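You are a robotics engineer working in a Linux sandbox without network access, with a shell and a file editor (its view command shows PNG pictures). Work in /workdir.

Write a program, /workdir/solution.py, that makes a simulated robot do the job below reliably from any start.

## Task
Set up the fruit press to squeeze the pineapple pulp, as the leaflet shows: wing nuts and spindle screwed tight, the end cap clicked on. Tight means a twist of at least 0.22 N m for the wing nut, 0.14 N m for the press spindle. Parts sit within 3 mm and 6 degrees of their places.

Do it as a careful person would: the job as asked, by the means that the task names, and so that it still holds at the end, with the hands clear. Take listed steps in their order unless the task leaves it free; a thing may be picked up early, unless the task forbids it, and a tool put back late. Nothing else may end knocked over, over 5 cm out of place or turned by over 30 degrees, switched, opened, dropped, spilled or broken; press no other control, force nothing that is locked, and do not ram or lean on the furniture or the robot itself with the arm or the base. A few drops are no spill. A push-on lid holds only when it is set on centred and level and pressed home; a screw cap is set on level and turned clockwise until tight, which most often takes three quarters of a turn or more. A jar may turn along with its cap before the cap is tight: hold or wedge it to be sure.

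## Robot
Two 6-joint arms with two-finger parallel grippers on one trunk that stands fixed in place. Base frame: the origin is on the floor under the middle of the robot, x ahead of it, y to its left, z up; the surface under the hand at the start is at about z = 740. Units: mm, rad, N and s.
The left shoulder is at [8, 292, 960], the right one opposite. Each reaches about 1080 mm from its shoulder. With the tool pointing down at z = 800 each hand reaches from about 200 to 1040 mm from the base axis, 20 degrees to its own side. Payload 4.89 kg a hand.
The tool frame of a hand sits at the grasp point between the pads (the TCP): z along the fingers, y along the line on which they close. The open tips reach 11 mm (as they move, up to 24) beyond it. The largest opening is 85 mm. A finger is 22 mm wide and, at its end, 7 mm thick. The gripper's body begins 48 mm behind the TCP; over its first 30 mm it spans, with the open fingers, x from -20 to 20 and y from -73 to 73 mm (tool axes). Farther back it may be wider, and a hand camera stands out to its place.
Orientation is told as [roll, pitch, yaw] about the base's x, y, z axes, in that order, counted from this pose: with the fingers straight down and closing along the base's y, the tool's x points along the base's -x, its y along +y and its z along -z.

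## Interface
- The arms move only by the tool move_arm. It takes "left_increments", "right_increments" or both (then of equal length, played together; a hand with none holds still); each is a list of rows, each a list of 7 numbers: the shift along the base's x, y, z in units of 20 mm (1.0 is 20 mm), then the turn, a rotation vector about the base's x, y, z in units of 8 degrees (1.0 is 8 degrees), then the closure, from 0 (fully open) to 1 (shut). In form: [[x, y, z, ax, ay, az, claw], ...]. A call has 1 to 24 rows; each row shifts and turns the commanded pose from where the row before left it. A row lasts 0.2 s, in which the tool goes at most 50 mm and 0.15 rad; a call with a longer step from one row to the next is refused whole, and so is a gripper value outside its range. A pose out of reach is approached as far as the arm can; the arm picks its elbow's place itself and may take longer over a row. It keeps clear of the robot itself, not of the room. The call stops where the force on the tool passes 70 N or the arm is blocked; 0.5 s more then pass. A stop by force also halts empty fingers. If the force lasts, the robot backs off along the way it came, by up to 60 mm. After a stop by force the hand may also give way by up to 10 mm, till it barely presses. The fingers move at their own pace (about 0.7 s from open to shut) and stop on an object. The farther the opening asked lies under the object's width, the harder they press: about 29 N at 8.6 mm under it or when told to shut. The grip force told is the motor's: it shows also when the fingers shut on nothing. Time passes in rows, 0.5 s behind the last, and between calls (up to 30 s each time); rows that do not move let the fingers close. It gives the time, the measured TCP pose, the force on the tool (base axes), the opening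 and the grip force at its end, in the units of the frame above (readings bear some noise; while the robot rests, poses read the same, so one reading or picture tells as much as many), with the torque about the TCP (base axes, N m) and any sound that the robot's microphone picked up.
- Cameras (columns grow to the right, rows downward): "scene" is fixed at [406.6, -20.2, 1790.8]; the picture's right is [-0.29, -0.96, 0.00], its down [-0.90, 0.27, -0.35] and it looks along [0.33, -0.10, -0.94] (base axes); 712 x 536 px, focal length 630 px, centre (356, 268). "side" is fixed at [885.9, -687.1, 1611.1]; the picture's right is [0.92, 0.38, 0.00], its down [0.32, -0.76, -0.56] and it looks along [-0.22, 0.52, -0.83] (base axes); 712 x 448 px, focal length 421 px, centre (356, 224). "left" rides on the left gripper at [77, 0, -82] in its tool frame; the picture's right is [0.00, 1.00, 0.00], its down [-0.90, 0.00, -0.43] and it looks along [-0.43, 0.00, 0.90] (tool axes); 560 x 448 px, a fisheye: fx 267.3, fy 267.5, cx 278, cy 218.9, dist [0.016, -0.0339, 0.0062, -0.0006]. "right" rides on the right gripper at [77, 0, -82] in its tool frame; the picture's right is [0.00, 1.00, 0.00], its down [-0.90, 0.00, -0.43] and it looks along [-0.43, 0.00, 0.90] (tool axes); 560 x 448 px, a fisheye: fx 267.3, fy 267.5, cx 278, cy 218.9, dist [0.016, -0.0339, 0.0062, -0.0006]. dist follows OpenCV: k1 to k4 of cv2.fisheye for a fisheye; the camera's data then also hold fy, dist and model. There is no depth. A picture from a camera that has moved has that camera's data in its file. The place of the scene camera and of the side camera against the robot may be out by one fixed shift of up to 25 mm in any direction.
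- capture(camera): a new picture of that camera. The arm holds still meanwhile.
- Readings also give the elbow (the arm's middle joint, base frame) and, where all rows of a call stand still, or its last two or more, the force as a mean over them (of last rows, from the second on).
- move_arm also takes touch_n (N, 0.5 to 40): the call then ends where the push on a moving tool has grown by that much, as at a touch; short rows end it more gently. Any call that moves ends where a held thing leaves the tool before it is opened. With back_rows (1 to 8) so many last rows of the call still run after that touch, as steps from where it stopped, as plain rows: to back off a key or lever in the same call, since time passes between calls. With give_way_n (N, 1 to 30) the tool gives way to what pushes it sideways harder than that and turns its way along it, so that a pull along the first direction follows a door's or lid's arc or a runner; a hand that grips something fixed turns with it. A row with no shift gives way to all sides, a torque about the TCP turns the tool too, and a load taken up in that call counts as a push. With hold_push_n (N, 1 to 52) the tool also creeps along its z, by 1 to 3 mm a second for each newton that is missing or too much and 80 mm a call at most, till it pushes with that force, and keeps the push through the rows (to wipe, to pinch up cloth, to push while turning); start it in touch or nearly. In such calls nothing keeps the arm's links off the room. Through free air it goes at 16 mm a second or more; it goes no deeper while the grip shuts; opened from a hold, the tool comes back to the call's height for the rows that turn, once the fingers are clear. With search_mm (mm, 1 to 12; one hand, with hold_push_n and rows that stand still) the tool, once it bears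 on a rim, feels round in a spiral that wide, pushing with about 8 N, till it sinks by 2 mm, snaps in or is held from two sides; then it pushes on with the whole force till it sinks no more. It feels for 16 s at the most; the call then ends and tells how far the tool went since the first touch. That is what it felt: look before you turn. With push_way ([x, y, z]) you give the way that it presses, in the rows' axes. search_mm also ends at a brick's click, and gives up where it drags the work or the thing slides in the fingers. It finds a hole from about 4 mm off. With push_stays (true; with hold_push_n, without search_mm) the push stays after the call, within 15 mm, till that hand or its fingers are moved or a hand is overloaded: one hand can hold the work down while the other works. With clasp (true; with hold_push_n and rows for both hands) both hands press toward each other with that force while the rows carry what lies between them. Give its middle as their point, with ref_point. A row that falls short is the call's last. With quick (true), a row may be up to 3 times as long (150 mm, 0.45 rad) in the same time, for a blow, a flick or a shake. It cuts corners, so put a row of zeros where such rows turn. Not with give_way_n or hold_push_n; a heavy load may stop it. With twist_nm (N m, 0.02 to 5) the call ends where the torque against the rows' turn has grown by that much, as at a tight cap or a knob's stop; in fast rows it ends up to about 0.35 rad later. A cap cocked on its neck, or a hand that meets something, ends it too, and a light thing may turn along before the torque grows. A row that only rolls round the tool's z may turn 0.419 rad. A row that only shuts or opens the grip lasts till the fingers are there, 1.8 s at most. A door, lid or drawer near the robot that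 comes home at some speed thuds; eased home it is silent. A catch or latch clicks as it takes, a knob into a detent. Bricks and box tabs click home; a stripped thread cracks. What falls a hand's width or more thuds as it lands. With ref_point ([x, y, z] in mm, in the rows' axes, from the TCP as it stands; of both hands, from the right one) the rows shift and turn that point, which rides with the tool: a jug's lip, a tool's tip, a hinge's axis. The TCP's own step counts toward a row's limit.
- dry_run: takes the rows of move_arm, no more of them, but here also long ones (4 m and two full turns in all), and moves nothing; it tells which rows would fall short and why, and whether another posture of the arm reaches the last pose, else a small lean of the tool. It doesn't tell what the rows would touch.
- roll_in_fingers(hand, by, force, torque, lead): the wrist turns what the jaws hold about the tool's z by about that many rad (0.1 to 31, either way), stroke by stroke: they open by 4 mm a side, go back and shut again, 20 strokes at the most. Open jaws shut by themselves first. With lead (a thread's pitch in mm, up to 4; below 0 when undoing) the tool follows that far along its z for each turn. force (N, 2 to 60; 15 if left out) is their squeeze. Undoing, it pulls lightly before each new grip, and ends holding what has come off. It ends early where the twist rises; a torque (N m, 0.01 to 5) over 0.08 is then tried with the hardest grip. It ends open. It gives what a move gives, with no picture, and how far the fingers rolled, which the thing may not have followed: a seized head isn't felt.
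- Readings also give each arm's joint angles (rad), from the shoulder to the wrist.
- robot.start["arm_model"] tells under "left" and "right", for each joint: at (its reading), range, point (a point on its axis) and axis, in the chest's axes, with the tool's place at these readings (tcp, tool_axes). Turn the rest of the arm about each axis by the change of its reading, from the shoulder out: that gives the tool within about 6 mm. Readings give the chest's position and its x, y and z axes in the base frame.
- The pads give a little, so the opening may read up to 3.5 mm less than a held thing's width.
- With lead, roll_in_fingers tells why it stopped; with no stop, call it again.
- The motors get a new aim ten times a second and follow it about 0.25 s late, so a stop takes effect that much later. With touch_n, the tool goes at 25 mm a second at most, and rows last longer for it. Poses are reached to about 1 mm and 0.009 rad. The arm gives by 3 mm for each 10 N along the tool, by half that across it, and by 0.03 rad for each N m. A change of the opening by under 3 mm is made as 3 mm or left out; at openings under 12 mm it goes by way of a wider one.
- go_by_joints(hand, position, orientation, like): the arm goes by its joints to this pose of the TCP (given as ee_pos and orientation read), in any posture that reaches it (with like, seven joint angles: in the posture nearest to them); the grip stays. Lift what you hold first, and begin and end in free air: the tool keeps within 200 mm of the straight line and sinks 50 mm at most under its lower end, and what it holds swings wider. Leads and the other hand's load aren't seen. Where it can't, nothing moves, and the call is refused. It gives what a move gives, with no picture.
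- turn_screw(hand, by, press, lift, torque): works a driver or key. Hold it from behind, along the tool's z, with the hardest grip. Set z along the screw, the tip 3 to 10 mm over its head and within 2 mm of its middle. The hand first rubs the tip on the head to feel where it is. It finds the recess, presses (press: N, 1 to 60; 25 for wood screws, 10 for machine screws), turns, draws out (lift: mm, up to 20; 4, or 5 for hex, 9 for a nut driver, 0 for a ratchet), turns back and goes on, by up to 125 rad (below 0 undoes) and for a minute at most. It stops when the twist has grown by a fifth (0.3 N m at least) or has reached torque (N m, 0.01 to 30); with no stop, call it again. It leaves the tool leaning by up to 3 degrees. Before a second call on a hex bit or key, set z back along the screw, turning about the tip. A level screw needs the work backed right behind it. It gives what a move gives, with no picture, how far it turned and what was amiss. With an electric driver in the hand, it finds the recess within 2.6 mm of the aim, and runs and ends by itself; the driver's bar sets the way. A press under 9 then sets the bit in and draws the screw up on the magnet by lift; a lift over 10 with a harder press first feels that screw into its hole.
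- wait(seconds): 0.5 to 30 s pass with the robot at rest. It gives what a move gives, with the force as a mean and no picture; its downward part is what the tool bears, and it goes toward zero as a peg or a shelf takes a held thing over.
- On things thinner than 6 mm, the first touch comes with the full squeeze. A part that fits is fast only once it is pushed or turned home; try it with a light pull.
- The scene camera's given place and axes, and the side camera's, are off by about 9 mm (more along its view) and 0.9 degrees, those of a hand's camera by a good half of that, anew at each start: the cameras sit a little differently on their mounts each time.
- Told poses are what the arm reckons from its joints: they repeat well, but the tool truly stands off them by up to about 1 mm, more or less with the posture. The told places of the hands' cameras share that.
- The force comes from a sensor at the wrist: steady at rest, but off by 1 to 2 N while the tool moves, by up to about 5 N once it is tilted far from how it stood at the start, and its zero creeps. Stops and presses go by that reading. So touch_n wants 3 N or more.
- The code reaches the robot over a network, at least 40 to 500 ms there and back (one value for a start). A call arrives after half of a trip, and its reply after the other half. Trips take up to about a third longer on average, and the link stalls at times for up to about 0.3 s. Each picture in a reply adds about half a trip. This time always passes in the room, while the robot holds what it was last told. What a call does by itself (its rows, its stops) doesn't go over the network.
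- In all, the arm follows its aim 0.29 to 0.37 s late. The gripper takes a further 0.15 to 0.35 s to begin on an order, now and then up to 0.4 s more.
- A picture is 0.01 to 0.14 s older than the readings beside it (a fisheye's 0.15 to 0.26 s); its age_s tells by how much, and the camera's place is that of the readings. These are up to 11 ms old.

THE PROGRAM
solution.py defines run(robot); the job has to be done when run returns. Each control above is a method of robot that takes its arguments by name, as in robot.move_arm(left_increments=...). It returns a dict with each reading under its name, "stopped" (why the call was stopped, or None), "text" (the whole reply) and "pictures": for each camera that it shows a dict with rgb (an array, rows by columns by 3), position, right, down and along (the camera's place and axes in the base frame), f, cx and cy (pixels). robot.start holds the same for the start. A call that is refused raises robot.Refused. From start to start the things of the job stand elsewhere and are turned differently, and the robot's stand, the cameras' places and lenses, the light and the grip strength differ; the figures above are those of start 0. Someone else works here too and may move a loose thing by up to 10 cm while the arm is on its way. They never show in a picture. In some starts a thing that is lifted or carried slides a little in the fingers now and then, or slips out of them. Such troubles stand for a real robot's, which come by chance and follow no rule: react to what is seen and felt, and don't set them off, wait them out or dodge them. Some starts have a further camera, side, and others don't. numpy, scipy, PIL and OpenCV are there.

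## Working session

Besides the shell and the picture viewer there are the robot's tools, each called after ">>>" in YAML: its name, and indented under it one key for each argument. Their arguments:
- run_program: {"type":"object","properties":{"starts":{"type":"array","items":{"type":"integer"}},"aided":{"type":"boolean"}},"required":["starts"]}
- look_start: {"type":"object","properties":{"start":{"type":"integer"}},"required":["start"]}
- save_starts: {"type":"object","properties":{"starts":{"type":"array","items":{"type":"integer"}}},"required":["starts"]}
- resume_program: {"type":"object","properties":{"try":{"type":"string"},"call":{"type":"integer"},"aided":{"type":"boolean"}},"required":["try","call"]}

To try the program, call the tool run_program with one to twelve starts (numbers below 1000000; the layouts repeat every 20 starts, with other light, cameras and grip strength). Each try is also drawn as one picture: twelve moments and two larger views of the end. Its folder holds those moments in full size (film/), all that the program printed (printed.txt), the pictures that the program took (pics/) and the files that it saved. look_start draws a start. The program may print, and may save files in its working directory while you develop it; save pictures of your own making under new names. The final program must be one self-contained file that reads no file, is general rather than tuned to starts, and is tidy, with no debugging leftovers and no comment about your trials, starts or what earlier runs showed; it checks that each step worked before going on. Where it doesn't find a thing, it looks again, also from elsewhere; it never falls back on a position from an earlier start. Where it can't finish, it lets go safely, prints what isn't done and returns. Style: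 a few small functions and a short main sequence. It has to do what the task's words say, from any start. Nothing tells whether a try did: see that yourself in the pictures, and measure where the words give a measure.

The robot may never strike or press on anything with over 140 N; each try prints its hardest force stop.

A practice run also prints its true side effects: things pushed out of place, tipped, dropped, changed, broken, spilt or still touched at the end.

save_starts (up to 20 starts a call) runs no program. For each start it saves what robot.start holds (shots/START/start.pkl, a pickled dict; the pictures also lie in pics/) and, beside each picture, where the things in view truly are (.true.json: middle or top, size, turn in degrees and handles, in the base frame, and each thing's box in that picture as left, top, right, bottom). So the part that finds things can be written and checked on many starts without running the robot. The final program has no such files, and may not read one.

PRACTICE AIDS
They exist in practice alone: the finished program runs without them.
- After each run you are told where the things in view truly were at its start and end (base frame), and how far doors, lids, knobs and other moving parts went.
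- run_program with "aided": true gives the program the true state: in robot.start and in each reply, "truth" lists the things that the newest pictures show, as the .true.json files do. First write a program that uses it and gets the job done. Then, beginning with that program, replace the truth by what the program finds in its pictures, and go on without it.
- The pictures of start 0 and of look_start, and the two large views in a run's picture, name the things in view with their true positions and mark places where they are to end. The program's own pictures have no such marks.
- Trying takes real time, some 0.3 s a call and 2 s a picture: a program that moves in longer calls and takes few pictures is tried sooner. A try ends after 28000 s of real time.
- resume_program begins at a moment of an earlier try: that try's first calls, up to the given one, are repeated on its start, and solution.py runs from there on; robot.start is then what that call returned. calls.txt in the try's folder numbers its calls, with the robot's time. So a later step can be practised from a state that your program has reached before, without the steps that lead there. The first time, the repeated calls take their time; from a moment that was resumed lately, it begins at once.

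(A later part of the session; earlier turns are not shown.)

```bash
cd /workdir; cat src/g_steps.py
```

```text
# ---------------------------------------------------------------- doing a step

def hover(bench, step, thing, seat):
    """Brings a hand over the thing. Gives the hand, its pose on the thing, and the thing's final yaw."""
    hand, on_part, yaw = choose_grasp(bench.hands, step, thing.q, seat, bench.blocks(thing), thing.tried)
    thing.tried = (*thing.tried, (hand, round(tilt(on_part)))) if leans(thing.q) else ()
    hand.asked = step.part.grip.gap
    goal = hand.unwound(compose(thing.q, on_part))
    bench.travel(hand, hand.raised(goal, goal[2] + 58))
    return hand, on_part, yaw


def pinpoint(bench, hand, thing):
    """Measures the thing from close by."""
    q = locate([bench.look(hand)], thing.part, thing.q, 8, 6, least=0.48)
    if q is None:
        thing.lost = True
        raise Setback(f"the {thing.part.name} is not where it was")
    thing.q = q
    if np.linalg.norm((q - thing.home)[:3]) < 5:
        thing.home = q


def pick(bench, hand, thing, on_part):
    """Takes hold of the thing and lifts it."""
    grip, goal = thing.part.grip, hand.unwound(compose(thing.q, on_part))
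    across = axes(goal)[:, 1]
    up = pose(*(0, 0, 1) - across[2] * across)
    thing.lost = True
    hand.go(goal + 34 * up)
    hand.move(goal, step=5, touch_n=6)
    if hand.pose[2] > goal[2] + 3.5:
        raise Setback(f"the fingers met something on the way to the {thing.part.name}")
    width = hand.grip(max(0, grip.width - grip.squeeze))
    hold = inverse(on_part)
    hold[[0, 2]] = compose(inverse(hand.pose), thing.q)[[0, 2]]
    hand.take(thing, hold)
    share = measure_hold(hand, bench.look(hand))
    if abs(width - grip.width) > min(4, grip.width - 1.2) or thing.part in (PAN, BAR) and share < 0.42:
        hand.load = None
        hand.grip(grip.gap)
        raise Setback(f"the fingers missed the {thing.part.name}")
    thing.lost = False
    hand.move(goal + 12 * up, goal + 45 * up, step=12, rest=0)


def measure_hold(hand, view):
    """Sees whether the load has shifted in the fingers, and masks it out of the view. Tells how clear it is."""
    part = hand.load.part
    on_pads = compose(pose(z=fingertip(part.grip.width) - 8), hand.hold)
    edges, pads = moved(part.edges, on_pads), compose(view.q, pose(z=8 - fingertip(part.grip.width)))
    _, unmoved = refine([view], edges, pads, np.array(part.grip.play) / 18, (2, 1.5))
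    q, share = explore([view], edges, pads, part.grip.play)
    if share > 0.55 and (part is PAN or share > unmoved + 0.15 and np.linalg.norm((q - pads)[:3]) > 1.5):
        hand.hold = compose(inverse(view.q), compose(q, on_pads))
    at = compose(view.q, hand.hold)
    x, y, a, b, r, top = part.blocks[0]
    rim = ring(1, 0)[:, :3]
    foot = np.sign(rim) * (a, b, 0) + rim * r + (x, y, 0)
    view.hide(carried(at, np.vstack([foot, foot + (0, 0, top)])))
    view.hide(view.outline(moved(part.edges, at)))
    return share


def seating(bench, hand, step, yaw):
    """The hand's pose that seats its load, turned as near to yaw as the seat allows."""
    seat, period = bench.seat(step), step.part.period
    turn = yaw if step.any_yaw else seat[5] + period * round((yaw - seat[5]) / period)
    return hand.unwound(compose(np.r_[seat[:5], turn], inverse(hand.hold)))


def sight(bench, hand, step, yaw):
    """Measures the frame with the camera of the loaded hand, from about where that hand is to work."""
    views = []
    for x, y in ((30, 45), (30, -45), (80, 0), (-20, 0)):
        views.append(bench.look_from(hand, hand.unwound(compose(seating(bench, hand, step, yaw), pose(x, y)))))
        hand.check_load()
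        measure_hold(hand, views[-1])
        if len(views) > 1 and bench.remeasure(views, step.support):
            return
    raise Setback("the frame is not clear to see")


def aim(bench, hand, step, yaw):
    """Brings the load over its seat, till it is seen to hang there. Gives the hand's pose that seats it."""
    goal = seating(bench, hand, step, yaw)
    for _ in range(3):
        bench.travel(hand, hand.raised(goal, goal[2] + step.lead + 20))
        hand.check_load()
        measure_hold(hand, bench.look(hand))
        before, goal = goal, seating(bench, hand, step, yaw)
        if np.linalg.norm(goal - before) < 2.5:
            break
    return goal


def lower(hand, goal, step, search=4):
    """Lets the load down till it sits, or till it meets its thread. Tells whether it got there."""
    hand.go(goal + pose(z=step.lead + 12), step=6)
    hand.move(goal - pose(z=9), step=3, touch_n=4)
    if hand.pose[2] > goal[2] + step.thread + step.short:
        hand.play([], rest=3, hold_push_n=8, search_mm=search, push_way=DOWN)
    return hand.pose[2] < goal[2] + step.thread + max(step.short, min(7, step.lead - step.thread - 8))


def twist(hand, axis):
    """Torque on the tool about the upright line through axis."""
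    return hand.read("moment")[2] + np.cross(hand.pose[:3] - axis[:3], hand.read("ft_force"))[2] / 1000


def turn_about(hand, q, angle, sink=0.0, **options):
    """Turns the hand, which is at about q, round the axis of its load."""
    rows = max(1, int(np.ceil(abs(angle) / (8 if leans(q) else 20))))
    axis = compose(q, hand.hold)
    return hand.play([swung(q, axis, angle * i / rows) - pose(z=sink * i / rows) for i in range(rows + 1)], **options)


def turn_down(hand, step, q, angle, **options):
    """One stroke down the thread, from the pose q. Tells whether the part got tight in it."""
    axis = compose(q, hand.hold)
    idle, end = twist(hand, axis), hand.pose[5] - angle
    while (left := hand.pose[5] - end) > 6:
        here = swung(q, axis, left - angle)
        if not turn_about(hand, here, -left, step.pitch * left / 360, twist_nm=0.45 * step.torque, **options):
            break
        for count in range(12):
            turn_about(hand, here, -2.5, rest=2)
            if twist(hand, axis) - idle > step.torque:
                return True
            if count >= 5 and twist(hand, axis) - idle < 0.25 * step.torque or hand.pose[5] < end - 14:
                break
    return False


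def screw(hand, step, goal, on_part):
    """Turns the load down its thread, stroke by stroke, till it is tight at the end of it."""
    thing, grip, angle = hand.unload(), step.part.grip, stroke(step, goal)
    q, seat, left = goal, compose(goal, hand.hold), step.thread
    for count in range(int((step.thread / step.pitch + 4) * 360 / angle)):
        start = hand.pose
        tight = turn_down(hand, step, q, angle, **({} if count else dict(hold_push_n=4, push_way=DOWN)))
        end = hand.pose
        hand.grip(2 * step.part.size + 16)
        left = max(0, left - step.pitch * (start[5] - end[5]) / 360)
        if tight and left < step.thread / 2:
            return
        back = start[5] - end[5] if tight else angle
        x, y, z = compose(start, hand.hold)[:3] / 2 + compose(end, hand.hold)[:3] / 2
        axis = pose(x, y, np.clip(z, seat[2], seat[2] + left), yaw=end[5] + back - on_part[5])
        q, hand.hold = hand.unwound(compose(axis, on_part)), inverse(on_part)
        turn_about(hand, swung(q, axis, -back), back)
        hand.move(q, rest=0)
        if hand.grip(grip.width - grip.squeeze) < grip.width - 5:
            thing.lost = True
            raise Setback(f"the {step.part.name} has come off its thread")
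    hand.grip(2 * step.part.size + 16)
    raise Trouble(f"the {step.part.name} does not get tight")


def press(hand, goal):
    """Presses the cap home with the shut fingertips, till it snaps."""
    top = compose(goal, hand.hold)[:3] + (0, 0, CAP.blocks[0][5])
    corner = np.array([-9 * np.sign(goal[4]) * leans(goal), 0, -fingertip(0)])
    over = goal + pose(*top - carried(goal, corner))
    hand.go(over + pose(z=14))
    hand.grip(0)
    hand.move(over - pose(z=6), step=2, touch_n=4)
    for force in (20, 35, 52):
        if "snap" not in hand.heard:
            hand.play([], rest=15, hold_push_n=force, push_way=DOWN)
    hand.back_off(20)
    hand.grip(CAP.grip.gap)
    if "snap" not in hand.heard:
        raise Setback("the cap did not click")


def placed(step, q, seat):
    """Whether a part at q sits in its seat."""
    return np.linalg.norm((q - seat)[:3]) < 2.5 and (step.part.period == 0 or abs(wrap(q[5] - seat[5], step.part.period)) < 4)


def confirm(bench, hand, step, thing):
    """Looks from two or three places whether the thing sits where it belongs."""
    views = [bench.look(hand)]
    for x, y in ((70, 30), (0, -60)):
        views.append(bench.look_from(hand, hand.unwound(compose(views[0].q, pose(x, y)))))
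        bench.remeasure(views, step.support)
        q = locate(views, step.part, np.r_[bench.seat(step)[:5], thing.q[5]], 10, 8, least=0.4)
        if q is not None:
            thing.q = q
            if placed(step, q, bench.seat(step)):
                return
    raise Setback(f"the {step.part.name} is not seen in its place")


def insert(bench, hand, step, yaw):
    """Brings the load into its seat, or onto its thread. Gives the hand's pose that seats it."""
    for search in (4, 7, 10):
        if step.part is not GLASS:      # which is kept low, as it would not survive a fall
            sight(bench, hand, step, yaw)
        goal = aim(bench, hand, step, yaw)
        if lower(hand, goal, step, search):
            return goal
        hand.back_off(step.lead + 10)
    raise Setback(f"the {step.part.name} does not go into its place")


def way_home(thing):
    """A fallen nut cannot be turned all the way up: it is set down at a slant from which it tips upright."""
    slant = pose(z=5, roll=33) * (thing.part is FALLEN_NUT)
    return Step(thing.part, None, thing.home + slant, 40 if thing.part is SPINDLE else 8, short=10)


def put_back(bench, hand):
    """Sets the load down upright where it came from."""
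    thing, step = hand.load, way_home(hand.load)
    _, yaw = min(seat_options(hand, inverse(hand.hold), step, step.seat, bench.blocks(thing)))
    goal = hand.unwound(compose(np.r_[step.seat[:5], yaw], inverse(hand.hold)))
    bench.travel(hand, hand.raised(goal, goal[2] + step.lead + 20))
    hand.check_load()
    lower(hand, goal, step, search=10)
    hand.release()
    thing.q, thing.tried = thing.home, ()
    hand.back_off(55)


def recover(bench, step, thing):
    """Finds a lost thing, and puts it back if it cannot be fitted from where it lies."""
    bench.seek(thing, bench.seat(step) + pose(z=step.thread))
    if leans(thing.q) or thing.part is WASHER and thing.q[2] < thing.home[2] - 2:
        back = way_home(thing)
        hand, on_part, _ = hover(bench, back, thing, back.seat)
        pick(bench, hand, thing, on_part)
        put_back(bench, hand)


def fit(bench, step, thing):
    """One try at a step."""
    if thing.lost or leans(thing.q):
        recover(bench, step, thing)
    hand, on_part, yaw = hover(bench, step, thing, bench.seat(step))
    pinpoint(bench, hand, thing)
    if step.part is not CAP and not step.thread and placed(step, thing.q, bench.seat(step)):
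        return
    pick(bench, hand, thing, on_part)
    goal = insert(bench, hand, step, yaw)
    if step.thread:
        screw(hand, step, goal, on_part)
        hand.back_off(55)
        thing.q[:3] = bench.seat(step)[:3]
        return
    hand.release()
    if step.part is CAP:
        press(hand, goal)
    hand.back_off(55)
    confirm(bench, hand, step, thing)


def let_go(bench):
    """Puts back what a hand still holds, or else sets it down on the spot, and draws the hands up."""
    for hand in bench.hands:
        with suppress(Setback):
            if hand.load:
                put_back(bench, hand)
        with suppress(Setback):
            if hand.load:
                hand.move(np.r_[hand.pose[:2], TABLE, hand.pose[3:]], step=5, touch_n=5)
                hand.release()
        hand.back_off(max(0, bench.headroom(hand) - hand.pose[2]))
        hand.grip(85)


def do_step(bench, step):
    thing = bench.first(step.part, False)
    for _ in range(7):
        try:
            fit(bench, step, thing)
            thing.fitted = True
            return
        except Setback as why:
            print(f"Setback: {why}.")
            let_go(bench)
    raise Trouble(f"the {step.part.name} could not be fitted")


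def run(robot):
    bench, todo = Bench(robot), list(STEPS)
    try:
        bench.survey()
        while todo:
            do_step(bench, todo[0])
            print(f"The {todo.pop(0).part.name} is in place.")
    except (Trouble, robot.Refused) as why:
        print(f"Stopped: {why}. Not done: {', '.join(step.part.name for step in todo)}.")
        let_go(bench)
    for hand in bench.hands:
        with suppress(Trouble):
            bench.park(hand)
```

```bash
cd /workdir; cat src/a_head.py src/b_parts.py
```

```text
"""Sets up the fruit press in the order of its leaflet.

A pose is [x, y, z, roll, pitch, yaw] in mm and degrees, in the base frame. A part's own frame
stands at the middle of its foot. A hand's own frame stands at the TCP, with z up the wrist, y along
the closing line and x pointing away from the hand camera.
"""
from contextlib import suppress
from dataclasses import dataclass, field, replace
from functools import cache, cached_property
from itertools import product
from operator import itemgetter

import cv2
import numpy as np
from scipy.optimize import least_squares
from scipy.spatial.transform import Rotation

TABLE = 740.0
DOWN = [0, 0, -1]
CAMERA, WRIST = (-77, 0, 82), (0, 0, 242)       # in the hand's frame


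class Trouble(Exception):
    """The job cannot go on."""


class Setback(Trouble):
    """A try at a step has failed, and can be made again."""


# ---------------------------------------------------------------- poses

def pose(x=0.0, y=0.0, z=0.0, roll=0.0, pitch=0.0, yaw=0.0):
    return np.array([x, y, z, roll, pitch, yaw], float)


def axes(q):
    return Rotation.from_euler("xyz", q[..., 3:], degrees=True).as_matrix()


def angles(matrix):
    return Rotation.from_matrix(matrix).as_euler("xyz", degrees=True)


def carried(q, points):
    """Points given in the frame q, in the base frame."""
    return np.asarray(points, float) @ axes(q).T + q[:3]


def compose(a, b):
    return np.concatenate([carried(a, b[..., :3]), angles(axes(a) @ axes(b))], -1)


def inverse(q):
    return np.r_[-q[:3] @ axes(q), angles(axes(q).T)]


def wrap(angle, period=360.0):
    return (angle + period / 2) % period - period / 2


def tilt(q):
    return np.degrees(np.arccos(np.clip(axes(q)[2, 2], -1, 1)))


def leans(q):
    return tilt(q) > 5


def fallen(q):
    return tilt(q) > 65


def between(a, b, step=40.0, turn=8.0):
    """Poses from a to b on a straight line, at most step mm and turn degrees apart."""
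    rows = np.ceil(max(np.linalg.norm((b - a)[:3]) / step, np.linalg.norm((b - a)[3:]) / turn, 1))
    return list(np.linspace(a, b, int(rows) + 1))


def apart(a, b):
    """Level distance between two poses."""
    return np.hypot(*(a[:2] - b[:2]))


# ---------------------------------------------------------------- the parts

# An edge is hidden from the directions whose product with its facing is below -1.
# A ring's facing is given outwards and upwards.
NEAR, FAR, ABOVE, BELOW = (99, 0), (-99, 0), (0, 99), (0, -99)
ASIDE, RIM, FOOT = (0, -1.2), (1.05, 0.95), (1.05, -1.05)


def ring(radius, z, facing=(0, 0), x=0.0, y=0.0, thick=0.0, arc=(0, 360)):
    """Edge samples: place, direction, radius of the rounding, and facing."""
    count = int(np.clip(radius * 3, 16, 90) * (arc[1] - arc[0]) / 360)
    a = np.radians(arc[0] + (np.arange(count) + 0.5) / count * (arc[1] - arc[0]))
    cos, sin, one, (out, up) = np.cos(a), np.sin(a), np.ones(count), facing
    return np.c_[x + radius * cos, y + radius * sin, z * one, -sin, cos, 0 * one, thick * one, out * cos, out * sin, up * one]


def line(a, b, thick=0.0, facing=(0, 0, 0)):
    a, way = np.array(a, float), np.subtract(b, a)
    count = int(np.clip(np.linalg.norm(way) / 2, 3, 40))
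    share = (np.arange(count)[:, None] + 0.5) / count
    return np.c_[a + way * share, np.tile([*way / np.linalg.norm(way), thick, *facing], (count, 1))]


def rod(radius, low, high, facing=(0, 0), x=0.0):
    return np.vstack([line((x, 0, low), (x, 0, high), side * radius, (0, *facing)) for side in (-1, 1)])


def path(z, *corners):
    return np.vstack([line((*a, z), (*b, z)) for a, b in zip(corners, corners[1:])])


def oblong(a, b, z):
    return path(z, (-a, -b), (a, -b), (a, b), (-a, b), (-a, -b))


def moved(edges, q):
    """The edges at the pose q, or at each of many poses."""
    turn = np.swapaxes(axes(q), -1, -2)
    place = edges[:, :3] @ turn + q[..., None, :3]
    return np.concatenate([place, edges[:, 3:6] @ turn, place[..., :1] * 0 + edges[:, 6:7], edges[:, 7:] @ turn], -1)


ALL_ROUND = tuple((0, 0, yaw) for yaw in range(0, 360, 15))
ALONG = ((0, 0, 0), (0, 0, 180))
ACROSS = tuple((0, 0, yaw) for yaw in (90, -90, 80, -80, 100, -100))
WING_TIPS = tuple((0, 0, yaw) for yaw in (90, -90, 73, -73, 107, -107))     # a fallen nut may rest on one wing


@dataclass
class Grip:
    """Where the fingers take a part, in its own frame."""
    width: float                # of the part between the pads
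    gap: float                  # opening on the way to it
    height: float               # at which the pads' middle line meets it
    depth: float                # how far the fingertips reach beyond that
    floor: float                # lowest that the corner of a leaning fingertip may go
    spots: tuple = ALL_ROUND    # x, y and yaw of the hand
    squeeze: float = 12.0       # opening asked, under the width
    play: tuple = (9, 0, 9, 0, 0, 0)                # how far it may shift and turn between the pads
    leans: tuple = (0, 8, 15, 22, 28, 38, 48, 57, 67)       # of the hand; past 30 only on a part that is not upright


@dataclass(eq=False)
class Part:
    name: str
    outline: list               # edges that are seen from above
    blocks: list                # x, y, half length, half width, corner radius, top
    period: float = 0           # turn after which it looks the same; 0 if it is round
    grip: Grip = None
    holds: list = field(default_factory=list)       # parts that lie ready on it, with their poses
    floors: tuple = ()          # heights at which a small thing can come to rest on it
    rests: tuple = ((73, 0), (85, 0), (97, 0))      # when it has fallen over: its lean, and its turn about its axis

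    @cached_property
    def size(self):
        return np.linalg.norm(self.edges[:, :2], axis=1).max()

    @cached_property
    def edges(self):
        return np.vstack(self.outline + [moved(part.edges, q) for part, q in self.holds])

    @cached_property
    def middle(self):
        return pose(z=max(block[5] for block in self.blocks) / 2)

    @cached_property
    def span(self):
        return max(self.size, self.middle[2])

    @cached_property
    def flat(self):
        """Too flat to lie on its side."""
        return self.middle[2] < 0.45 * self.size

    def lowest(self, q):
        """Height of its lowest point at the pose q, or at each of many poses."""
        edges = moved(self.edges[::3], q)
        return np.minimum(q[..., 2], (edges[..., 2] - abs(edges[..., 6]) * np.hypot(edges[..., 3], edges[..., 4])).min(-1))


def on_wall(radius, turns):
    return tuple((radius * np.sin(np.radians(t)), -radius * np.cos(np.radians(t)), t + flip)
                 for t in turns for flip in (0, 180))


FRAME = Part("frame",
             [oblong(109.3, 69.2, 69), path(3, (-36.3, -90), (-36.3, -137.3), (36.3, -137.3), (36.3, -90)), ring(27, 9, y=-104),
              *[rod(radius, low, high, x=x) for x in (-90, 90) for radius, low, high in ((7.2, 80, 195), (4, 206, 232))],
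              *[ring(radius, z, x=x) for x in (-90, 90) for radius, z in ((3, 236), (7.5, 200), (11.2, 70.3))],
              *[ring(3.2, 76, x=x, y=y) for x in (-49.5, 49.5) for y in (-49.5, 49.5)]],
             [(0, 0, 111, 70, 0, 69), (90, 0, 0, 0, 8, 240), (-90, 0, 0, 0, 8, 240)], 360, floors=(6, 70))
GLASS = Part("glass",
             [ring(27, 50, RIM), ring(24, 50, ABOVE), ring(20.5, 5.3, ABOVE), ring(23.2, 0, FOOT),
              *[rod(23.2 + 0.076 * (z + 6), z, z + 12, ASIDE) for z in (1, 13, 25, 37)]],
             [(0, 0, 0, 0, 27, 50)], 0, Grip(54, 78, 42, 18, 12))
PAN = Part("pan",
           [*[ring(*level, arc=(-78, 258)) for level in ((65, 26), (62, 26), (64.8, 0.4, NEAR), (62, 4, FAR))],
            *[line((x, -68, 17.5), (x, -95, 17.5)) for x in (-13.4, -10.7, 10.7, 13.4)], line((-9, -97, 4), (9, -97, 4)),
            *[moved(oblong(5, 1.8, 12), compose(pose(yaw=yaw), pose(y=46.2))) for yaw in range(0, 360, 60)]],
           [(0, 0, 0, 0, 65, 26), (0, -80, 12, 17, 0, 18)], 360,
           Grip(3, 15, 18, 8, 6, on_wall(63.5, (180, 158, -158, 28, -28)), play=(9, 0, 9, 4, 5, 7)), floors=(4,))
PULP = Part("pulp", [ring(23.7, 30.4, FAR, thick=4), ring(24.1, 7.4, NEAR, thick=4), rod(28.7, 8, 28, ASIDE)],
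            [(0, 0, 0, 0, 29, 36)], 0, Grip(58, 76, 20, 11, 4, squeeze=4))
SLEEVE = Part("sleeve", [ring(40, 70, RIM), ring(36.9, 70, ABOVE), rod(40.3, 5, 65), ring(40, 0.3, FOOT)],
              [(0, 0, 0, 0, 40, 70)], 0, Grip(80, 85, 59, 13, 30))
PISTON = Part("piston",
              [ring(35.3, 7.5, RIM), ring(12.5, 45.3, RIM), rod(13, 12, 42), ring(35.3, 0.3, FOOT), ring(12.6, 8.2, NEAR)],
              [(0, 0, 0, 0, 36, 8), (0, 0, 0, 0, 13, 46)], 0, Grip(26, 44, 37, 11, 12), floors=(8,))
BAR = Part("crossbar", [oblong(107.8, 15.7, 17.6), ring(14, 24), ring(6.5, 24), ring(4.8, 17.6, x=-90), ring(4.8, 17.6, x=90)],
           [(0, 0, 108, 16, 0, 18), (0, 0, 0, 0, 14, 24)], 180,
           Grip(32, 48, 10, 7.5, 1.5, ALONG, play=(9, 0, 9, 0, 6, 0)), floors=(18,))
WASHER = Part("washer", [ring(12, 4.2), ring(4.3, 4.2), ring(12.1, 0, NEAR)],
              [(0, 0, 0, 0, 12, 4)], 0, Grip(24, 38, 2, 3.5, -6, ACROSS))
NUT = Part("wing nut",
           [ring(9.1, 11, RIM), ring(4.1, 11, ABOVE), ring(9, 0.2, FOOT), ring(4.1, 0, BELOW), rod(8.9, 2, 10, (0, -2)),
            *[line((x * a, y, za), (x * b, y, zb), facing=(0, y * (99 if za < 12 else 1.3), 0))
              for a, za, b, zb in ((10, 13, 15, 20), (15.5, 20.5, 19.5, 20.5), (20, 20, 21, 14), (12, 2.5, 20.8, 12.5))
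              for x in (-1, 1) for y in (-1.7, 1.7)]],
           [(0, 0, 17, 0, 4, 21), (0, 0, 0, 0, 9, 11)], 180, Grip(18, 34, 7, 4.5, 1.5, ALONG),
           rests=((90, 18), (90, -18), (125, 0)))
FALLEN_NUT = replace(NUT, grip=Grip(42, 54, 7.5, 6.5, -99, WING_TIPS, leans=(78, 88)))
SPINDLE = Part("spindle",
               [rod(4.5, 40, 62, ASIDE), ring(14.5, 66, FOOT), rod(15, 66, 84), ring(14.7, 84.2, RIM), rod(5.9, 88, 100),
                ring(5.5, 101.5, NEAR), rod(3.9, 103, 110), ring(3, 112, RIM)],
               [(0, 0, 0, 0, 6, 112), (0, 0, 0, 0, 15, 85)], 0, Grip(30, 48, 76, 10, 64))
WHEEL = Part("wheel", [ring(41.2, 6.6, thick=5.2), ring(41.2, 6.6, thick=-5.2), ring(13, 16.4), ring(6.3, 16.4)],
             [(0, 0, 0, 0, 47, 16)], 0, Grip(26, 40, 13, 4, 9, play=(9, 0, 9, 0, 6, 0)))
CAP = Part("cap", [ring(6, 19, RIM), rod(10.3, 1, 12), ring(10.3, 14.7, FAR), ring(10.3, 0, FOOT)],
           [(0, 0, 0, 0, 11, 19)], 0, Grip(21, 36, 11, 7, 2))

SAUCER = Part("saucer", [ring(55, 15)], [(0, 0, 0, 0, 55, 16)], 0, holds=[(PULP, pose(z=5))], floors=(5,))
BLOCK = Part("block", [oblong(30, 30, 45)], [(0, 0, 30, 30, 0, 45)], 90, holds=[(SPINDLE, pose(z=5))], floors=(5, 45))
BOARD = Part("board", [oblong(125, 35, 8), *[moved(oblong(5.7, 30, 16), pose(x)) for x in (-100, -50)]],
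             [(0, 0, 125, 35, 0, 8), (-100, 0, 6, 30, 0, 16), (-50, 0, 6, 30, 0, 16)], 360,
             holds=[(WASHER, pose(-100, 0, 16)), (WASHER, pose(-50, 0, 16)), (NUT, pose(5, 0, 8, yaw=90)),
                    (NUT, pose(55, 0, 8, yaw=90)), (CAP, pose(102, 0, 8))], floors=(8, 16))


def obstacles(things, margin=0):
    """Upright blocks (x, y, cos, sin, half length, half width, radius, foot, top) of (part, pose) pairs."""
    return np.array([(*carried(q, (x, y, 0))[:2], *axes(q)[:2, 0], a, b, r + margin, q[2], q[2] + top)
                     for part, q in things for x, y, a, b, r, top in part.blocks]).reshape(-1, 9)


def outside(blocks, x, y):
    """Level distance of the places x, y from each block; below 0 within its outline."""
    bx, by, cos, sin, a, b, r = blocks.T[:7]
    along, across = abs((x - bx) * cos + (y - by) * sin) - a, abs((y - by) * cos - (x - bx) * sin) - b
    return np.hypot(np.maximum(along, 0), np.maximum(across, 0)) + np.minimum(np.maximum(along, across), 0) - r


@dataclass
class Step:
    part: Part
    support: Part               # None where the part is put back
    seat: np.ndarray            # the part's pose in the support's frame
    lead: float                 # how far the part slides down before it sits
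    short: float = 3.0          # if it stops this far over its seat or less, it has not caught on a rim
    thread: float = 0.0         # the last stretch of the lead, which it is screwed down
    pitch: float = 0.0
    torque: float = 0.0

    @property
    def any_yaw(self):
        return self.part.period == 0 or self.thread > 0


STEPS = [Step(GLASS, FRAME, pose(0, -104, 6), 4, short=2),
         Step(PAN, FRAME, pose(z=70), 8),
         Step(PULP, FRAME, pose(z=74), 8, short=7),
         Step(SLEEVE, FRAME, pose(z=74), 38),
         Step(PISTON, SLEEVE, pose(z=36), 34, short=7),
         Step(BAR, FRAME, pose(z=200), 36),
         *[Step(WASHER, FRAME, pose(x, 0, 218), 18, short=9) for x in (-90, 90)],
         *[Step(NUT, FRAME, pose(x, 0, 222), 14, thread=9, pitch=1.25, torque=0.36) for x in (-90, 90)],
         Step(SPINDLE, BAR, pose(z=-42), 66, thread=10, pitch=1.75, torque=0.25),
         Step(WHEEL, SPINDLE, pose(z=84.5), 28),
         Step(CAP, SPINDLE, pose(z=101), 11)]
```

```bash
cd /workdir; cat src/c_vision.py
```

```text
# ---------------------------------------------------------------- seeing

def fingertip(opening):
    """How far the fingers reach beyond the TCP."""
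    return np.sqrt(57.15 ** 2 - (opening / 2 - 5) ** 2) - 32.1


def corners(xs, ys, zs):
    return np.array([(x, y, z) for x in xs for y in ys for z in zs], float)


class View:
    """A picture from a hand camera, with what the fingers hide masked out."""

    def __init__(self, picture, hand, q, opening):
        self.picture, self.hand, self.q = picture, hand, q
        self.blocks = obstacles([])
        self.rgb = picture["rgb"].astype(np.float32)
        self.told = Rotation.from_matrix(np.array([picture[way] for way in ("right", "down", "along")]).T).as_matrix()
        rows, columns = np.indices(self.rgb.shape[:2])
        self.free = (np.hypot(columns - picture["cx"], rows - picture["cy"]) < 272).astype(np.uint8)
        self.free[:3] = self.free[362:] = 0
        y, z = opening / 2, -fingertip(opening)
        for side in (-1, 1):
            self.hide(carried(q, corners((-12, 12), (side * (y - 1), side * (y + 14)), (z - 1, z + 40))))
            self.hide(carried(q, np.vstack([corners((-19, 19), (side * (y - 1), side * (y + 34)), (z + 38,)),
                                            corners((-21, 21), (side * 5, side * 76), (70,))])))

    def hide(self, points):
        cv2.fillConvexPoly(self.free, cv2.convexHull(np.round(self.project(points)).astype(np.int32)), 0)

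    def discount(self, edges):
        """Masks out edges that are accounted for."""
        _, pixels, along, facing = self.meet(edges)
        strokes = np.stack([pixels - 2 * along, pixels + 2 * along], 1)[facing]
        cv2.polylines(self.free, np.round(strokes).astype(np.int32), False, 0, 2)

    @property
    def eye(self):
        return carried(self.q, CAMERA) + self.told @ self.hand.mount[:3]

    def project(self, points):
        v = (points - self.eye) @ (self.told @ axes(self.hand.mount))
        off_axis = np.hypot(v[..., 0], v[..., 1]) + 1e-9
        angle = np.arctan2(off_axis, v[..., 2])
        bent = angle * np.polyval([*self.picture["dist"][::-1], 1], np.minimum(angle, 1.4) ** 2)
        focal = self.picture["f"], self.picture["fy"]
        return v[..., :2] * (bent / off_axis)[..., None] * focal + (self.picture["cx"], self.picture["cy"])

    def outline(self, edges):
        """Where the edges lie in space, with round things' outlines as this camera sees them."""
        aside = np.cross(edges[..., 3:6], self.eye - edges[..., :3])
        return edges[..., :3] + aside * edges[..., 6:7] / (np.linalg.norm(aside, axis=-1, keepdims=True) + 1e-9)

    def meet(self, edges):
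        """For each edge sample: its point, its pixel, its direction in the picture, and whether it faces the camera."""
        points = self.outline(edges)
        pixels = self.project(points)
        along = self.project(points + 0.1 * edges[..., 3:6]) - pixels
        along /= np.linalg.norm(along, axis=-1, keepdims=True) + 1e-9
        sight = self.eye - points
        return points, pixels, along, (edges[..., 7:] * sight).sum(-1) > -np.linalg.norm(sight, axis=-1)

    def covered(self, points):
        """Which of the points have a block in front of them. Wide round blocks are open at the top."""
        (x, y, z), (radius, foot, top) = points.T[:, :, None], self.blocks.T[6:]
        way = np.clip((np.linspace(foot, top, 8)[:, None] - z) / (self.eye[2] - z), 0, 1)
        crossed = outside(self.blocks, x + way * (self.eye[0] - x), y + way * (self.eye[1] - y)) < 1
        gap = outside(self.blocks, x, y)
        behind = np.where((gap > 2.5) | (z < foot - 1), crossed.any(0), (gap < -2.5) & (radius > 30) & ~crossed[-1])
        return (behind & (z < top - 1)).any(1)

    def sample(self, image, pixels):
        return cv2.remap(image, pixels.astype(np.float32), None, cv2.INTER_LINEAR)


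def directions(image):
    """Each pixel's edge direction as a complex number of twice its angle, of size 1 at a clear edge."""
    image = cv2.GaussianBlur(image, (0, 0), 0.7)
    doubled = -(((cv2.Sobel(image, -1, 1, 0) + 1j * cv2.Sobel(image, -1, 0, 1)) / 8) ** 2).sum(2)
    return doubled / (abs(doubled) + 40)


def rate(views, edges, poses):
    """How well the edges lie on the pictures' edges, for each of many poses."""
    edges = edges[::len(edges) // 100 + 1]
    fields = [np.dstack([field.real, field.imag]) for field in (directions(view.rgb) for view in views)]
    scores = []
    for batch in np.array_split(poses, len(poses) // 2000 + 1):
        placed, total, count = moved(edges, batch), 0, 0
        for view, field in zip(views, fields):
            _, pixels, along, facing = view.meet(placed)
            seen = view.sample(view.free, pixels) * facing
            (x, y), (real, imag) = along.T, view.sample(field, pixels).T
            total, count = total + (seen * (real * (x * x - y * y) + imag * 2 * x * y).T).sum(1), count + seen.sum(1)
        scores.append(total / np.maximum(count, 0.4 * len(edges) * len(views)))
    return np.concatenate(scores)


def grain(views, xs, ys, z):
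    """Edge directions on a level plane, as a mean over the views."""
    plane = np.dstack([*np.meshgrid(xs, ys), np.full((len(ys), len(xs)), z)])
    total, weights = 0, 0.3
    for view in views:
        pixels = view.project(plane)
        steep = (view.eye[2] - z) / np.linalg.norm(plane - view.eye, axis=2)
        weight = cv2.erode(view.sample(view.free, pixels), np.ones((3, 3))) * np.clip(4 * steep - 2, 0, 1)
        total, weights = total + weight * directions(view.sample(view.rgb, pixels)), weights + weight
    return total / weights


def search(views, part, near, spread, cell, turns, count=1):
    """The best places for the part within spread of near, each with the best of the turns, best first."""
    edges = moved(part.edges[::len(part.edges) // 120 + 1], turns)
    edges[..., :3] += edges[..., 6:7] * np.cross(edges[..., 3:6], (0, 0, 1))
    pad, half = int(abs(edges[..., :2]).max() / cell) + 2, (np.array(spread) / cell).astype(int)
    xs, ys = (near[i] + cell * np.arange(-half[i] - pad, half[i] + pad + 1) for i in (0, 1))
    level = cache(lambda z: grain(views, xs, ys, near[2] + z * cell))
    match = cache(lambda z, way: (level(z) * np.exp(-1j * way * np.pi / 6)).real.astype(np.float32))
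    (columns, rows), best, which = 2 * half + 1, -1, 0
    for i, turned in enumerate(edges):
        flat = turned[abs(turned[:, 5]) < 0.8]
        cells = np.round(flat[:, :3] / cell).astype(int) + (pad, pad, 0)
        ways = np.round(np.arctan2(flat[:, 4], flat[:, 3]) * 12 / np.pi).astype(int) % 12
        score = sum(match(z, way)[y:y + rows, x:x + columns] for (x, y, z), way in zip(cells.tolist(), ways.tolist()))
        score /= np.sqrt(len(flat) * len(turned))
        best, which = np.maximum(best, score), np.where(score > best, i, which)
    x, y = np.meshgrid(xs[pad:-pad], ys[pad:-pad])
    found = []
    for _ in range(count):
        at = np.unravel_index(best.argmax(), best.shape)
        found.append((best[at], turns[which[at]] + pose(x[at], y[at], near[2])))
        best[np.hypot(x - x[at], y - y[at]) < max(part.size / 2, 10)] = -1
    return found


def spins(yaws):
    return np.array([pose(yaw=yaw) for yaw in yaws])


def trace(view, edges, width):
    """For each edge sample, the picture's edge within width pixels: place, normal, seen at all, found."""
    points, pixels, along, facing = view.meet(edges)
    normal = np.c_[along[:, 1], -along[:, 0]]
    steps = np.arange(-width - 0.75, width + 0.76, 0.25)
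    across = pixels[:, None] + normal[:, None] * steps[:, None]
    before, middle, after = (view.sample(view.rgb, across + k * along[:, None]) for k in (-1, 0, 1))
    profile = (before + middle + after) / 3
    slope = np.linalg.norm(profile[:, 4:] - profile[:, :-4], axis=2)
    lengthwise = np.linalg.norm(after - before, axis=2)[:, 3:-3] / 2
    left, here, right, steps = slope[:, :-2], slope[:, 1:-1], slope[:, 2:], steps[3:-3]
    peak = (here > left) & (here >= right) & (here > 5) & (here > 1.5 * lengthwise)
    merit = peak * np.sqrt(np.minimum(here, 50)) * np.exp(-0.5 * (steps / width) ** 2)
    at = np.arange(len(edges)), merit.argmax(1)
    shift = steps[at[1]] + 0.125 * (left[at] - right[at]) / np.minimum(left[at] - 2 * here[at] + right[at], -1e-6) * peak[at]
    glare = (profile.mean(2).min(1) > 235) & ~peak[at]
    seen = (view.sample(view.free, across).min(1) > 0) & facing & ~glare & ~view.covered(points)
    return pixels + normal * shift[:, None], normal, seen, seen & peak[at]


def misfits(views, edges, traces):
    return np.concatenate([((view.project(view.outline(edges)) - pixels) * normal).sum(1)[found]
                           for view, (pixels, normal, _, found) in zip(views, traces)])


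def refine(views, edges, q, leeway, widths=(4, 2.5, 1.5, 1.5)):
    """Fits the edges to the views, from the pose q. Gives the pose and the share of edges that agree.

    The leeway tells how far q may be off, along and about its own axes.
    """
    spans = np.diag(leeway)[np.flatnonzero(leeway)]
    x = np.zeros(len(spans))

    def placed(x):
        return moved(edges, compose(q, x @ spans))

    for width in widths:
        traces = [trace(view, placed(x), width) for view in views]
        fit = least_squares(lambda x: np.r_[misfits(views, placed(x), traces), 0.3 * x], x,
                            loss="cauchy", f_scale=width / 4, max_nfev=12)
        x = fit.x
    seen = sum(t[2].sum() for t in traces)
    return compose(q, x @ spans), (abs(fit.fun[:-len(x)]) < 0.8).sum() / max(seen, 0.3 * len(edges))


def explore(views, edges, q, spread):
    """Like refine, for a pose that may be further off than the edges lie apart. The nearer of equal fits wins."""
    random, spread = np.random.default_rng(0), np.array(spread)
    tried = random.normal(0, 0.5, (4000, 6))
    for size in (0.15, 0.06, 0):
        best = tried[np.argsort(-rate(views, edges, compose(q, tried * spread)))[:24]]
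        tried = np.repeat(best, 50, 0) + random.normal(0, size, (1200, 6))
    fits = [refine(views, edges, compose(q, x * spread), spread / 3, (2.5, 1.5, 1.5)) for x in (np.zeros(6), *best[::8])]
    return max(fits, key=lambda fit: fit[1] - 0.015 * np.linalg.norm(fit[0][:3] - q[:3]))


def sightings(views, part, near, spread, turn=180):
    """Where the part may stand within spread mm and turn degrees of near: merit, pose and share for each."""
    spread = np.broadcast_to(spread, 2)
    cell = float(np.clip(max(part.size / 80, spread.max() / 100), 1, 2))
    turn = min(turn, part.period / 2)
    yaws = near[5] + np.linspace(-turn, turn, 2 * int(np.radians(turn) * part.size / cell / 2 + 0.9) + 1)
    places = search(views, part, near, spread, cell, spins(yaws), 4)
    if spread.max() < 20:
        places = [places[0], (places[0][0], near)]
    fits = [refine(views, part.edges, q, (3, 3, 0, 0, 0, 3 * (part.period > 0))) for _, q in places]
    return [(score + share, q, share) for (score, _), (q, share) in zip(places, fits)]


def tumbles(part, floors):
    """Ways in which the part may lean or lie on the floors, with its middle over the origin, in groups of like ones."""
    random, count = np.random.default_rng(0), 6000 if part.period else 2400
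    way = np.linspace(0, 720, count)[:, None]
    leaning = random.uniform(0, (50, 360), (count, 2))
    lying = random.normal(random.choice(part.rests, count), (4, 3))
    slope, spin = np.where(way < 360, leaning, lying).T
    turns = Rotation.from_euler("zxz", np.c_[spin, slope, way], degrees=True).as_matrix()
    poses = np.c_[-turns @ part.middle[:3], angles(turns)]
    poses[:, 2] += random.choice(floors, count) - part.lowest(poses)
    return np.split(poses, 8)[:4 if part.flat else 8]


def sightings_askew(views, part, near, spread, floors):
    """Like sightings, for a part that does not stand upright."""
    spread = np.broadcast_to(spread, 2)
    cell = float(np.clip(max(part.size / 15, spread.max() / 100), 1.5, 4))
    places = [place for turns in tumbles(part, floors)
              for place in search(views, part, pose(*near[:2]), spread, cell, turns, 2)]
    edges, turn = moved(part.edges, -part.middle), 400 / part.span
    fits = [explore(views, edges, compose(q, part.middle), (5, 5, 8, turn, turn, 25 * (part.period > 0))) for _, q in places]
    return [(score + share, compose(q, -part.middle), share) for (score, _), (q, share) in zip(places, fits)]


def locate(views, part, near, spread, turn=180, least=0.5):
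    """The pose of the part within spread mm and turn degrees of near, or None."""
    _, q, share = max(sightings(views, part, near, spread, turn), key=lambda sighting: sighting[0])
    return q if share >= least else None


def calibrate(hand, views, frame):
    """Finds how the hand's camera sits on its mount from views of the frame. Gives the frame's pose."""
    edges, leeway = FRAME.edges, np.array([8, 8, 8, 1, 1, 1])
    guesses = [search([view], FRAME, frame, (20, 20), 2.5, spins(frame[5] + np.arange(-3, 4, 1.5)))[0][1] for view in views]
    guesses = [refine([view], edges, q, (5, 5, 5, 0, 0, 2))[0] for view, q in zip(views, guesses)]
    traces = [trace(view, moved(edges, q), 2) for view, q in zip(views, guesses)]

    def residuals(x):
        hand.mount = x[:6] * leeway
        return np.r_[misfits(views, moved(edges, frame + pose(x[6], x[7], yaw=x[8])), traces), 0.3 * x[:6]]

    x = np.r_[hand.mount / leeway, 0, 0, 0]
    for width in (4, 2.5, 2, 1.5, 1.5):
        x = least_squares(residuals, x, loss="cauchy", f_scale=width / 4, max_nfev=15).x
        residuals(x)
        found = frame + pose(x[6], x[7], yaw=x[8])
        traces = [trace(view, moved(edges, found), min(width, 2.5)) for view in views]
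    return found
```

```bash
cd /workdir; cat src/d_hand.py src/e_plan.py
```

```text
# ---------------------------------------------------------------- arms

class Hand:
    def __init__(self, robot, name):
        self.robot, self.name = robot, name
        self.side = 1 if name == "left" else -1
        self.shoulder = np.array([60.0, 420.0 * self.side, 960.0])
        self.reply = robot.start
        self.asked = 85.0
        self.heard = ""                 # sounds since it last took hold of something
        self.mount = pose()             # how the camera sits off its told place
        self.load = self.hold = None    # the thing in the fingers, and its pose in the hand's frame

    def read(self, what):
        return np.array(self.reply[f"{self.name}_{what}"], float)

    @property
    def pose(self):
        return self.unwound(np.r_[self.read("ee_pos"), np.degrees(self.read("orientation"))])

    def heading(self, point):
        """Direction of the arm's plane when its wrist is over the point."""
        x, y = point[:2] - self.shoulder[:2]
        return np.degrees(np.arctan2(y, x) + self.side * np.arcsin(134 / max(np.hypot(x, y), 135)))

    def across(self, q):
        """Normal of the arm's plane, for a hand at q."""
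        turn = np.radians(self.heading(carried(q, WRIST)))
        return np.array([-np.sin(turn), np.cos(turn), 0])

    def roll(self, q):
        """Angle of the last joint, for a hand at q."""
        return np.degrees(np.arctan2(*(self.across(q) @ axes(q))[:2]))

    def unwound(self, q):
        """The same pose, with the yaw inside the range of the last joint."""
        near = self.heading(q) + self.roll(q)
        return np.r_[q[:5], near + wrap(q[5] - near)]

    def joints(self, q):
        """Middle of the wrist, the joint before it and the forearm's end, for a hand at q."""
        wrist, across = carried(q, WRIST), self.across(q)
        out = np.cross(across, axes(q)[:, 2])
        bend = wrist - 100 * out / np.linalg.norm(out)
        return wrist, bend, bend + 134 * self.side * across

    def slack(self, q):
        """Reach that is left over at q."""
        return 816 - np.linalg.norm(self.joints(q)[2] - self.shoulder)

    def raised(self, q, z):
        """q at the height z, drawn towards the shoulder as far as the reach demands."""
        q = np.r_[q[:2], z, q[3:]]
        inward = (self.shoulder[:2] - q[:2]) / apart(self.shoulder, q)
        for _ in range(3):
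            q[:2] += inward * max(0, 8 - self.slack(q))
        return q

    def play(self, poses, rest=0, **options):
        """Runs the rows that lead along the poses. Tells why it stopped, if it did."""
        claw = float(np.clip(1 - self.asked / 85, 0, 1))
        rows = []
        for a, b in zip(poses, poses[1:]):
            turn = Rotation.from_matrix(axes(b) @ axes(a).T).as_rotvec(degrees=True)
            rows.append([*((b - a)[:3] / 20).tolist(), *(turn / 8).tolist(), claw])
        rows += [[0.0] * 6 + [claw]] * rest
        for i in range(0, len(rows), 24):
            self.reply = self.robot.move_arm(**{f"{self.name}_increments": rows[i:i + 24]}, **options)
            self.heard += " ".join(line for line in self.reply["text"].splitlines() if "heard" in line)
            if self.load and "left the tool" in (self.reply["stopped"] or ""):
                self.lose_load()
            if self.reply["stopped"]:
                break
        return self.reply["stopped"]

    def move(self, *goals, step=40.0, turn=8.0, rest=1, **options):
        """Goes through the goals on straight lines, by at most step mm and turn degrees a row."""
        poses = [self.pose]
        for goal in goals:
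            poses += between(poses[-1], goal, step, turn)[1:]
        return self.play(poses, rest, **options)

    def go(self, *goals, **options):
        """A move through free air, which has to arrive."""
        stopped = self.move(*goals, **options)
        miss = self.pose - goals[-1]
        if stopped or np.linalg.norm(miss[:3]) > 4 or np.abs(wrap(miss[3:])).max() > 3:
            raise Setback(f"the {self.name} hand did not arrive ({stopped or 'out of reach'})")

    def grip(self, opening):
        self.asked = opening
        self.play([], rest=1)
        return self.read("opening")

    def look(self):
        picture = self.robot.capture(camera=self.name)["pictures"][self.name]
        return View(picture, self, self.pose, self.read("opening"))

    def take(self, thing, hold):
        self.load, self.hold, self.heard = thing, hold, ""

    def unload(self):
        """Notes where the load is left."""
        thing, self.load, q = self.load, None, compose(self.pose, self.hold)
        thing.q = pose(*q[:3], yaw=q[5])
        return thing

    def lose_load(self):
        thing = self.unload()
        thing.lost = True
        raise Setback(f"the {thing.part.name} has slipped out of the fingers")

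    def check_load(self):
        if self.read("opening") < self.asked + 1.2:
            self.lose_load()

    def release(self):
        width = self.load.part.grip.width
        self.unload()
        self.grip(min(85, width + 10))

    def back_off(self, rise):
        self.move(*self.way_up(self.pose, self.pose[2] + rise)[1:], step=15, rest=2)

    def way_up(self, q, height):
        """Poses from q up to the height. Well over q, a hand that leans far is brought more upright."""
        eased = np.r_[q[:3], q[3:5] * 30 / max(tilt(q), 30), q[5]]
        levels = np.linspace(q[2], max(height, q[2]), 5)
        return [q] + [self.raised(q if z < q[2] + 65 else eased, z) for z in levels[1:] if z > q[2] + 1]

    def travel(self, goal, height):
        """To the goal, by way of the height unless it lies nearly straight above or below."""
        up, down = self.way_up(self.pose, height), self.way_up(goal, height)[::-1]
        over = [self.raised(q, q[2]) for q in between(up[-1], down[0])[1:-1]]
        near = apart(self.pose, goal) < 15 and abs(self.pose[3:] - goal[3:]).max() < 10
        self.go(*([goal] if near else up[1:] + over + down), rest=2)

    def clears(self, q, blocks):
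        """Whether the hand at q and its load pass over the blocks."""
        part, foot = self.load.part, compose(q, self.hold)
        under = blocks[outside(blocks, *foot[:2]) < part.size + 25]
        return (part.lowest(foot) > under[:, 8].max(initial=TABLE) + 20
                and gaps(self, q, hand_balls(part.grip.width), blocks).min() > 12)

    def carry(self, goal, blocks, height):
        """To the goal, lifting the load no sooner and no higher than the blocks on its way demand."""
        way, z, route = between(self.pose, goal), self.pose[2], []
        for a, b in zip(way, way[1:]):
            while z < height and not (self.clears(self.raised(a, z), blocks) and self.clears(self.raised(b, z), blocks)):
                z += 10
            route.append(self.raised(a, z))
        self.go(*route, *self.way_up(goal, z)[::-1], rest=2)


# ---------------------------------------------------------------- choosing a grasp

def hand_balls(opening):
    """Balls (x, y, z, radius) that cover the gripper and its camera."""
    y, z = opening / 2, -fingertip(opening)
    finger = [(4, y + 6, z + 7, 7), (-4, y + 6, z + 7, 7), (0, y + 6, z + 24, 11),
              (0, y + 20, z + 55, 15), (0, 54, 72, 18), (0, 15, 70, 22)]
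    mirrored = [(bx, -by, bz, r) for bx, by, bz, r in finger]
    return np.array(finger + mirrored + [(40, 0, 98, 24), (0, 0, 128, 44), (-81, 0, 96, 23)])


def beside(blocks, q):
    """The blocks that stand beside a part at q, and neither under it nor on its axis."""
    return blocks[(blocks[:, 8] > q[2] + 3) & (np.hypot(*(blocks[:, :2] - q[:2]).T) > 6)]


def gaps(hand, q, balls, blocks):
    """Free distance from each ball of the hand and the arm's end to the nearest block, or to the table."""
    wrist, bend, forearm = hand.joints(q)
    back = (hand.shoulder - forearm) / np.linalg.norm(hand.shoulder - forearm)
    arm = [wrist, (wrist + bend) / 2, *np.linspace(bend, forearm, 3), *(forearm + back * far for far in (65, 130, 195))]
    x, y, z = np.vstack([carried(q, balls[:, :3]), arm]).T[:, :, None]
    radii = np.r_[balls[:, 3], [55] * len(arm)]
    to_blocks = np.hypot(np.maximum(outside(blocks, x, y), 0), np.maximum(z - blocks[:, 8], 0)).min(1, initial=999)
    to_table = np.where(radii > 12, z[:, 0] - TABLE, 999)       # the fingertips may come right down to it
    return np.minimum(to_blocks, to_table) - radii


def awkwardness(hand, q, rise, balls, blocks):
    """Cost of coming straight down to q from rise above it."""
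    roll, slack = abs(hand.roll(q)), hand.slack(q + pose(z=rise))
    cost = roll / 90 + 1000 * (roll > 160) + max(0, 22 - slack, slack - 570) ** 2 / 10
    cost += max(0, tilt(q) - 30) ** 2 / 40 + max(0, hand.joints(q)[0][0] - q[0] - 120) / 5
    if cost < 1000:
        for via in hand.way_up(q, 1040)[:4]:
            free = gaps(hand, via, balls, blocks)
            cost += (np.minimum(free - 14, 0) ** 2 / 40 + np.minimum(free + 2, 0) ** 2 / 6).sum()
    return cost


def grasp(grip, spot, lean):
    """The hand's pose in the part's frame."""
    sin, cos = np.sin(np.radians(lean)), np.cos(np.radians(lean))
    beyond = min(grip.depth, (grip.height - grip.floor - 11 * abs(sin)) / cos)
    return compose(pose(spot[0], spot[1], grip.height, 0, -lean, spot[2]), pose(z=fingertip(grip.width) - beyond))


def stroke(step, q):
    """How far one stroke from q turns a screwed part. A leaning hand keeps its reach only over a short one."""
    return 90 if leans(q) else step.part.period or 300


def swung(q, centre, angle):
    """The pose q, turned about the upright line through centre."""
    return np.r_[carried(pose(*centre[:3], yaw=angle), q[:3] - centre[:3]), q[3:5], q[5] + angle]


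def overreach(part, start, on_part):
    """How far the hand has to stay back, so that its fingertips stay over the level on which the part lies."""
    q, y = compose(start, on_part), part.grip.gap / 2 + 7
    tips = carried(q, corners((-11, 11), (-y, y), (-fingertip(part.grip.width),)))
    return max(0, part.lowest(start) - tips[:, 2].min()) / max(axes(q)[2, 2], 0.3)


def pick_options(hand, lean, step, start, blocks):
    """Yields the cost and the hand's pose on the part for each way to pick it up."""
    part, stray = step.part, step.support is None
    for spot in ALL_ROUND if stray and part.period == 0 else part.grip.spots:
        on_part = grasp(part.grip, spot, lean)
        back = overreach(part, start, on_part) if stray else 0
        on_part = compose(on_part, pose(z=back))
        q = hand.unwound(compose(start, on_part))
        yield back ** 2 + awkwardness(hand, q, 45, hand_balls(part.grip.gap), beside(blocks, start)), on_part


def seat_options(hand, on_part, step, seat, blocks):
    """Yields the cost and the part's final yaw for each way to seat it."""
    balls, blocks = hand_balls(step.part.grip.gap), beside(blocks, seat)
    for yaw in seat[5] + np.arange(0, 360, 15 if step.any_yaw else step.part.period):
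        q = hand.unwound(compose(np.r_[seat[:5], yaw], on_part))
        costs = [awkwardness(hand, q, step.lead + 8, balls, blocks)]
        if step.thread:
            costs += [awkwardness(hand, swung(q, seat, -stroke(step, q) * share), 12, balls, blocks) for share in (0.5, 1)]
        yield max(costs), yaw


def choose_grasp(hands, step, start, seat, blocks, tried=()):
    """The hand, its pose on the part and the part's final yaw. It leans only to gain reach or room.

    The hands and leans that were tried in vain come last.
    """
    best = (np.inf,)
    for size in (size for size in step.part.grip.leans if size < 30 or leans(start)):
        toll = 4 + size / 4 if size else 0
        for hand, lean in product(hands, {size, -size}) if toll < best[0] else ():
            picks = sorted(pick_options(hand, lean, step, start, blocks), key=itemgetter(0))
            for cost, on_part in picks[:1 if step.any_yaw else None]:
                more, yaw = min(seat_options(hand, on_part, step, seat, blocks))
                more += 2 * (hand.side * start[1] < 0) + 25 * tried.count((hand, size))
                best = min(best, (cost + more + toll, hand, on_part, yaw), key=itemgetter(0))
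    if best[0] > (300 if step.support else 150):
        raise Trouble(f"the {step.part.name} cannot be reached as it lies")
    return best[1:]
```

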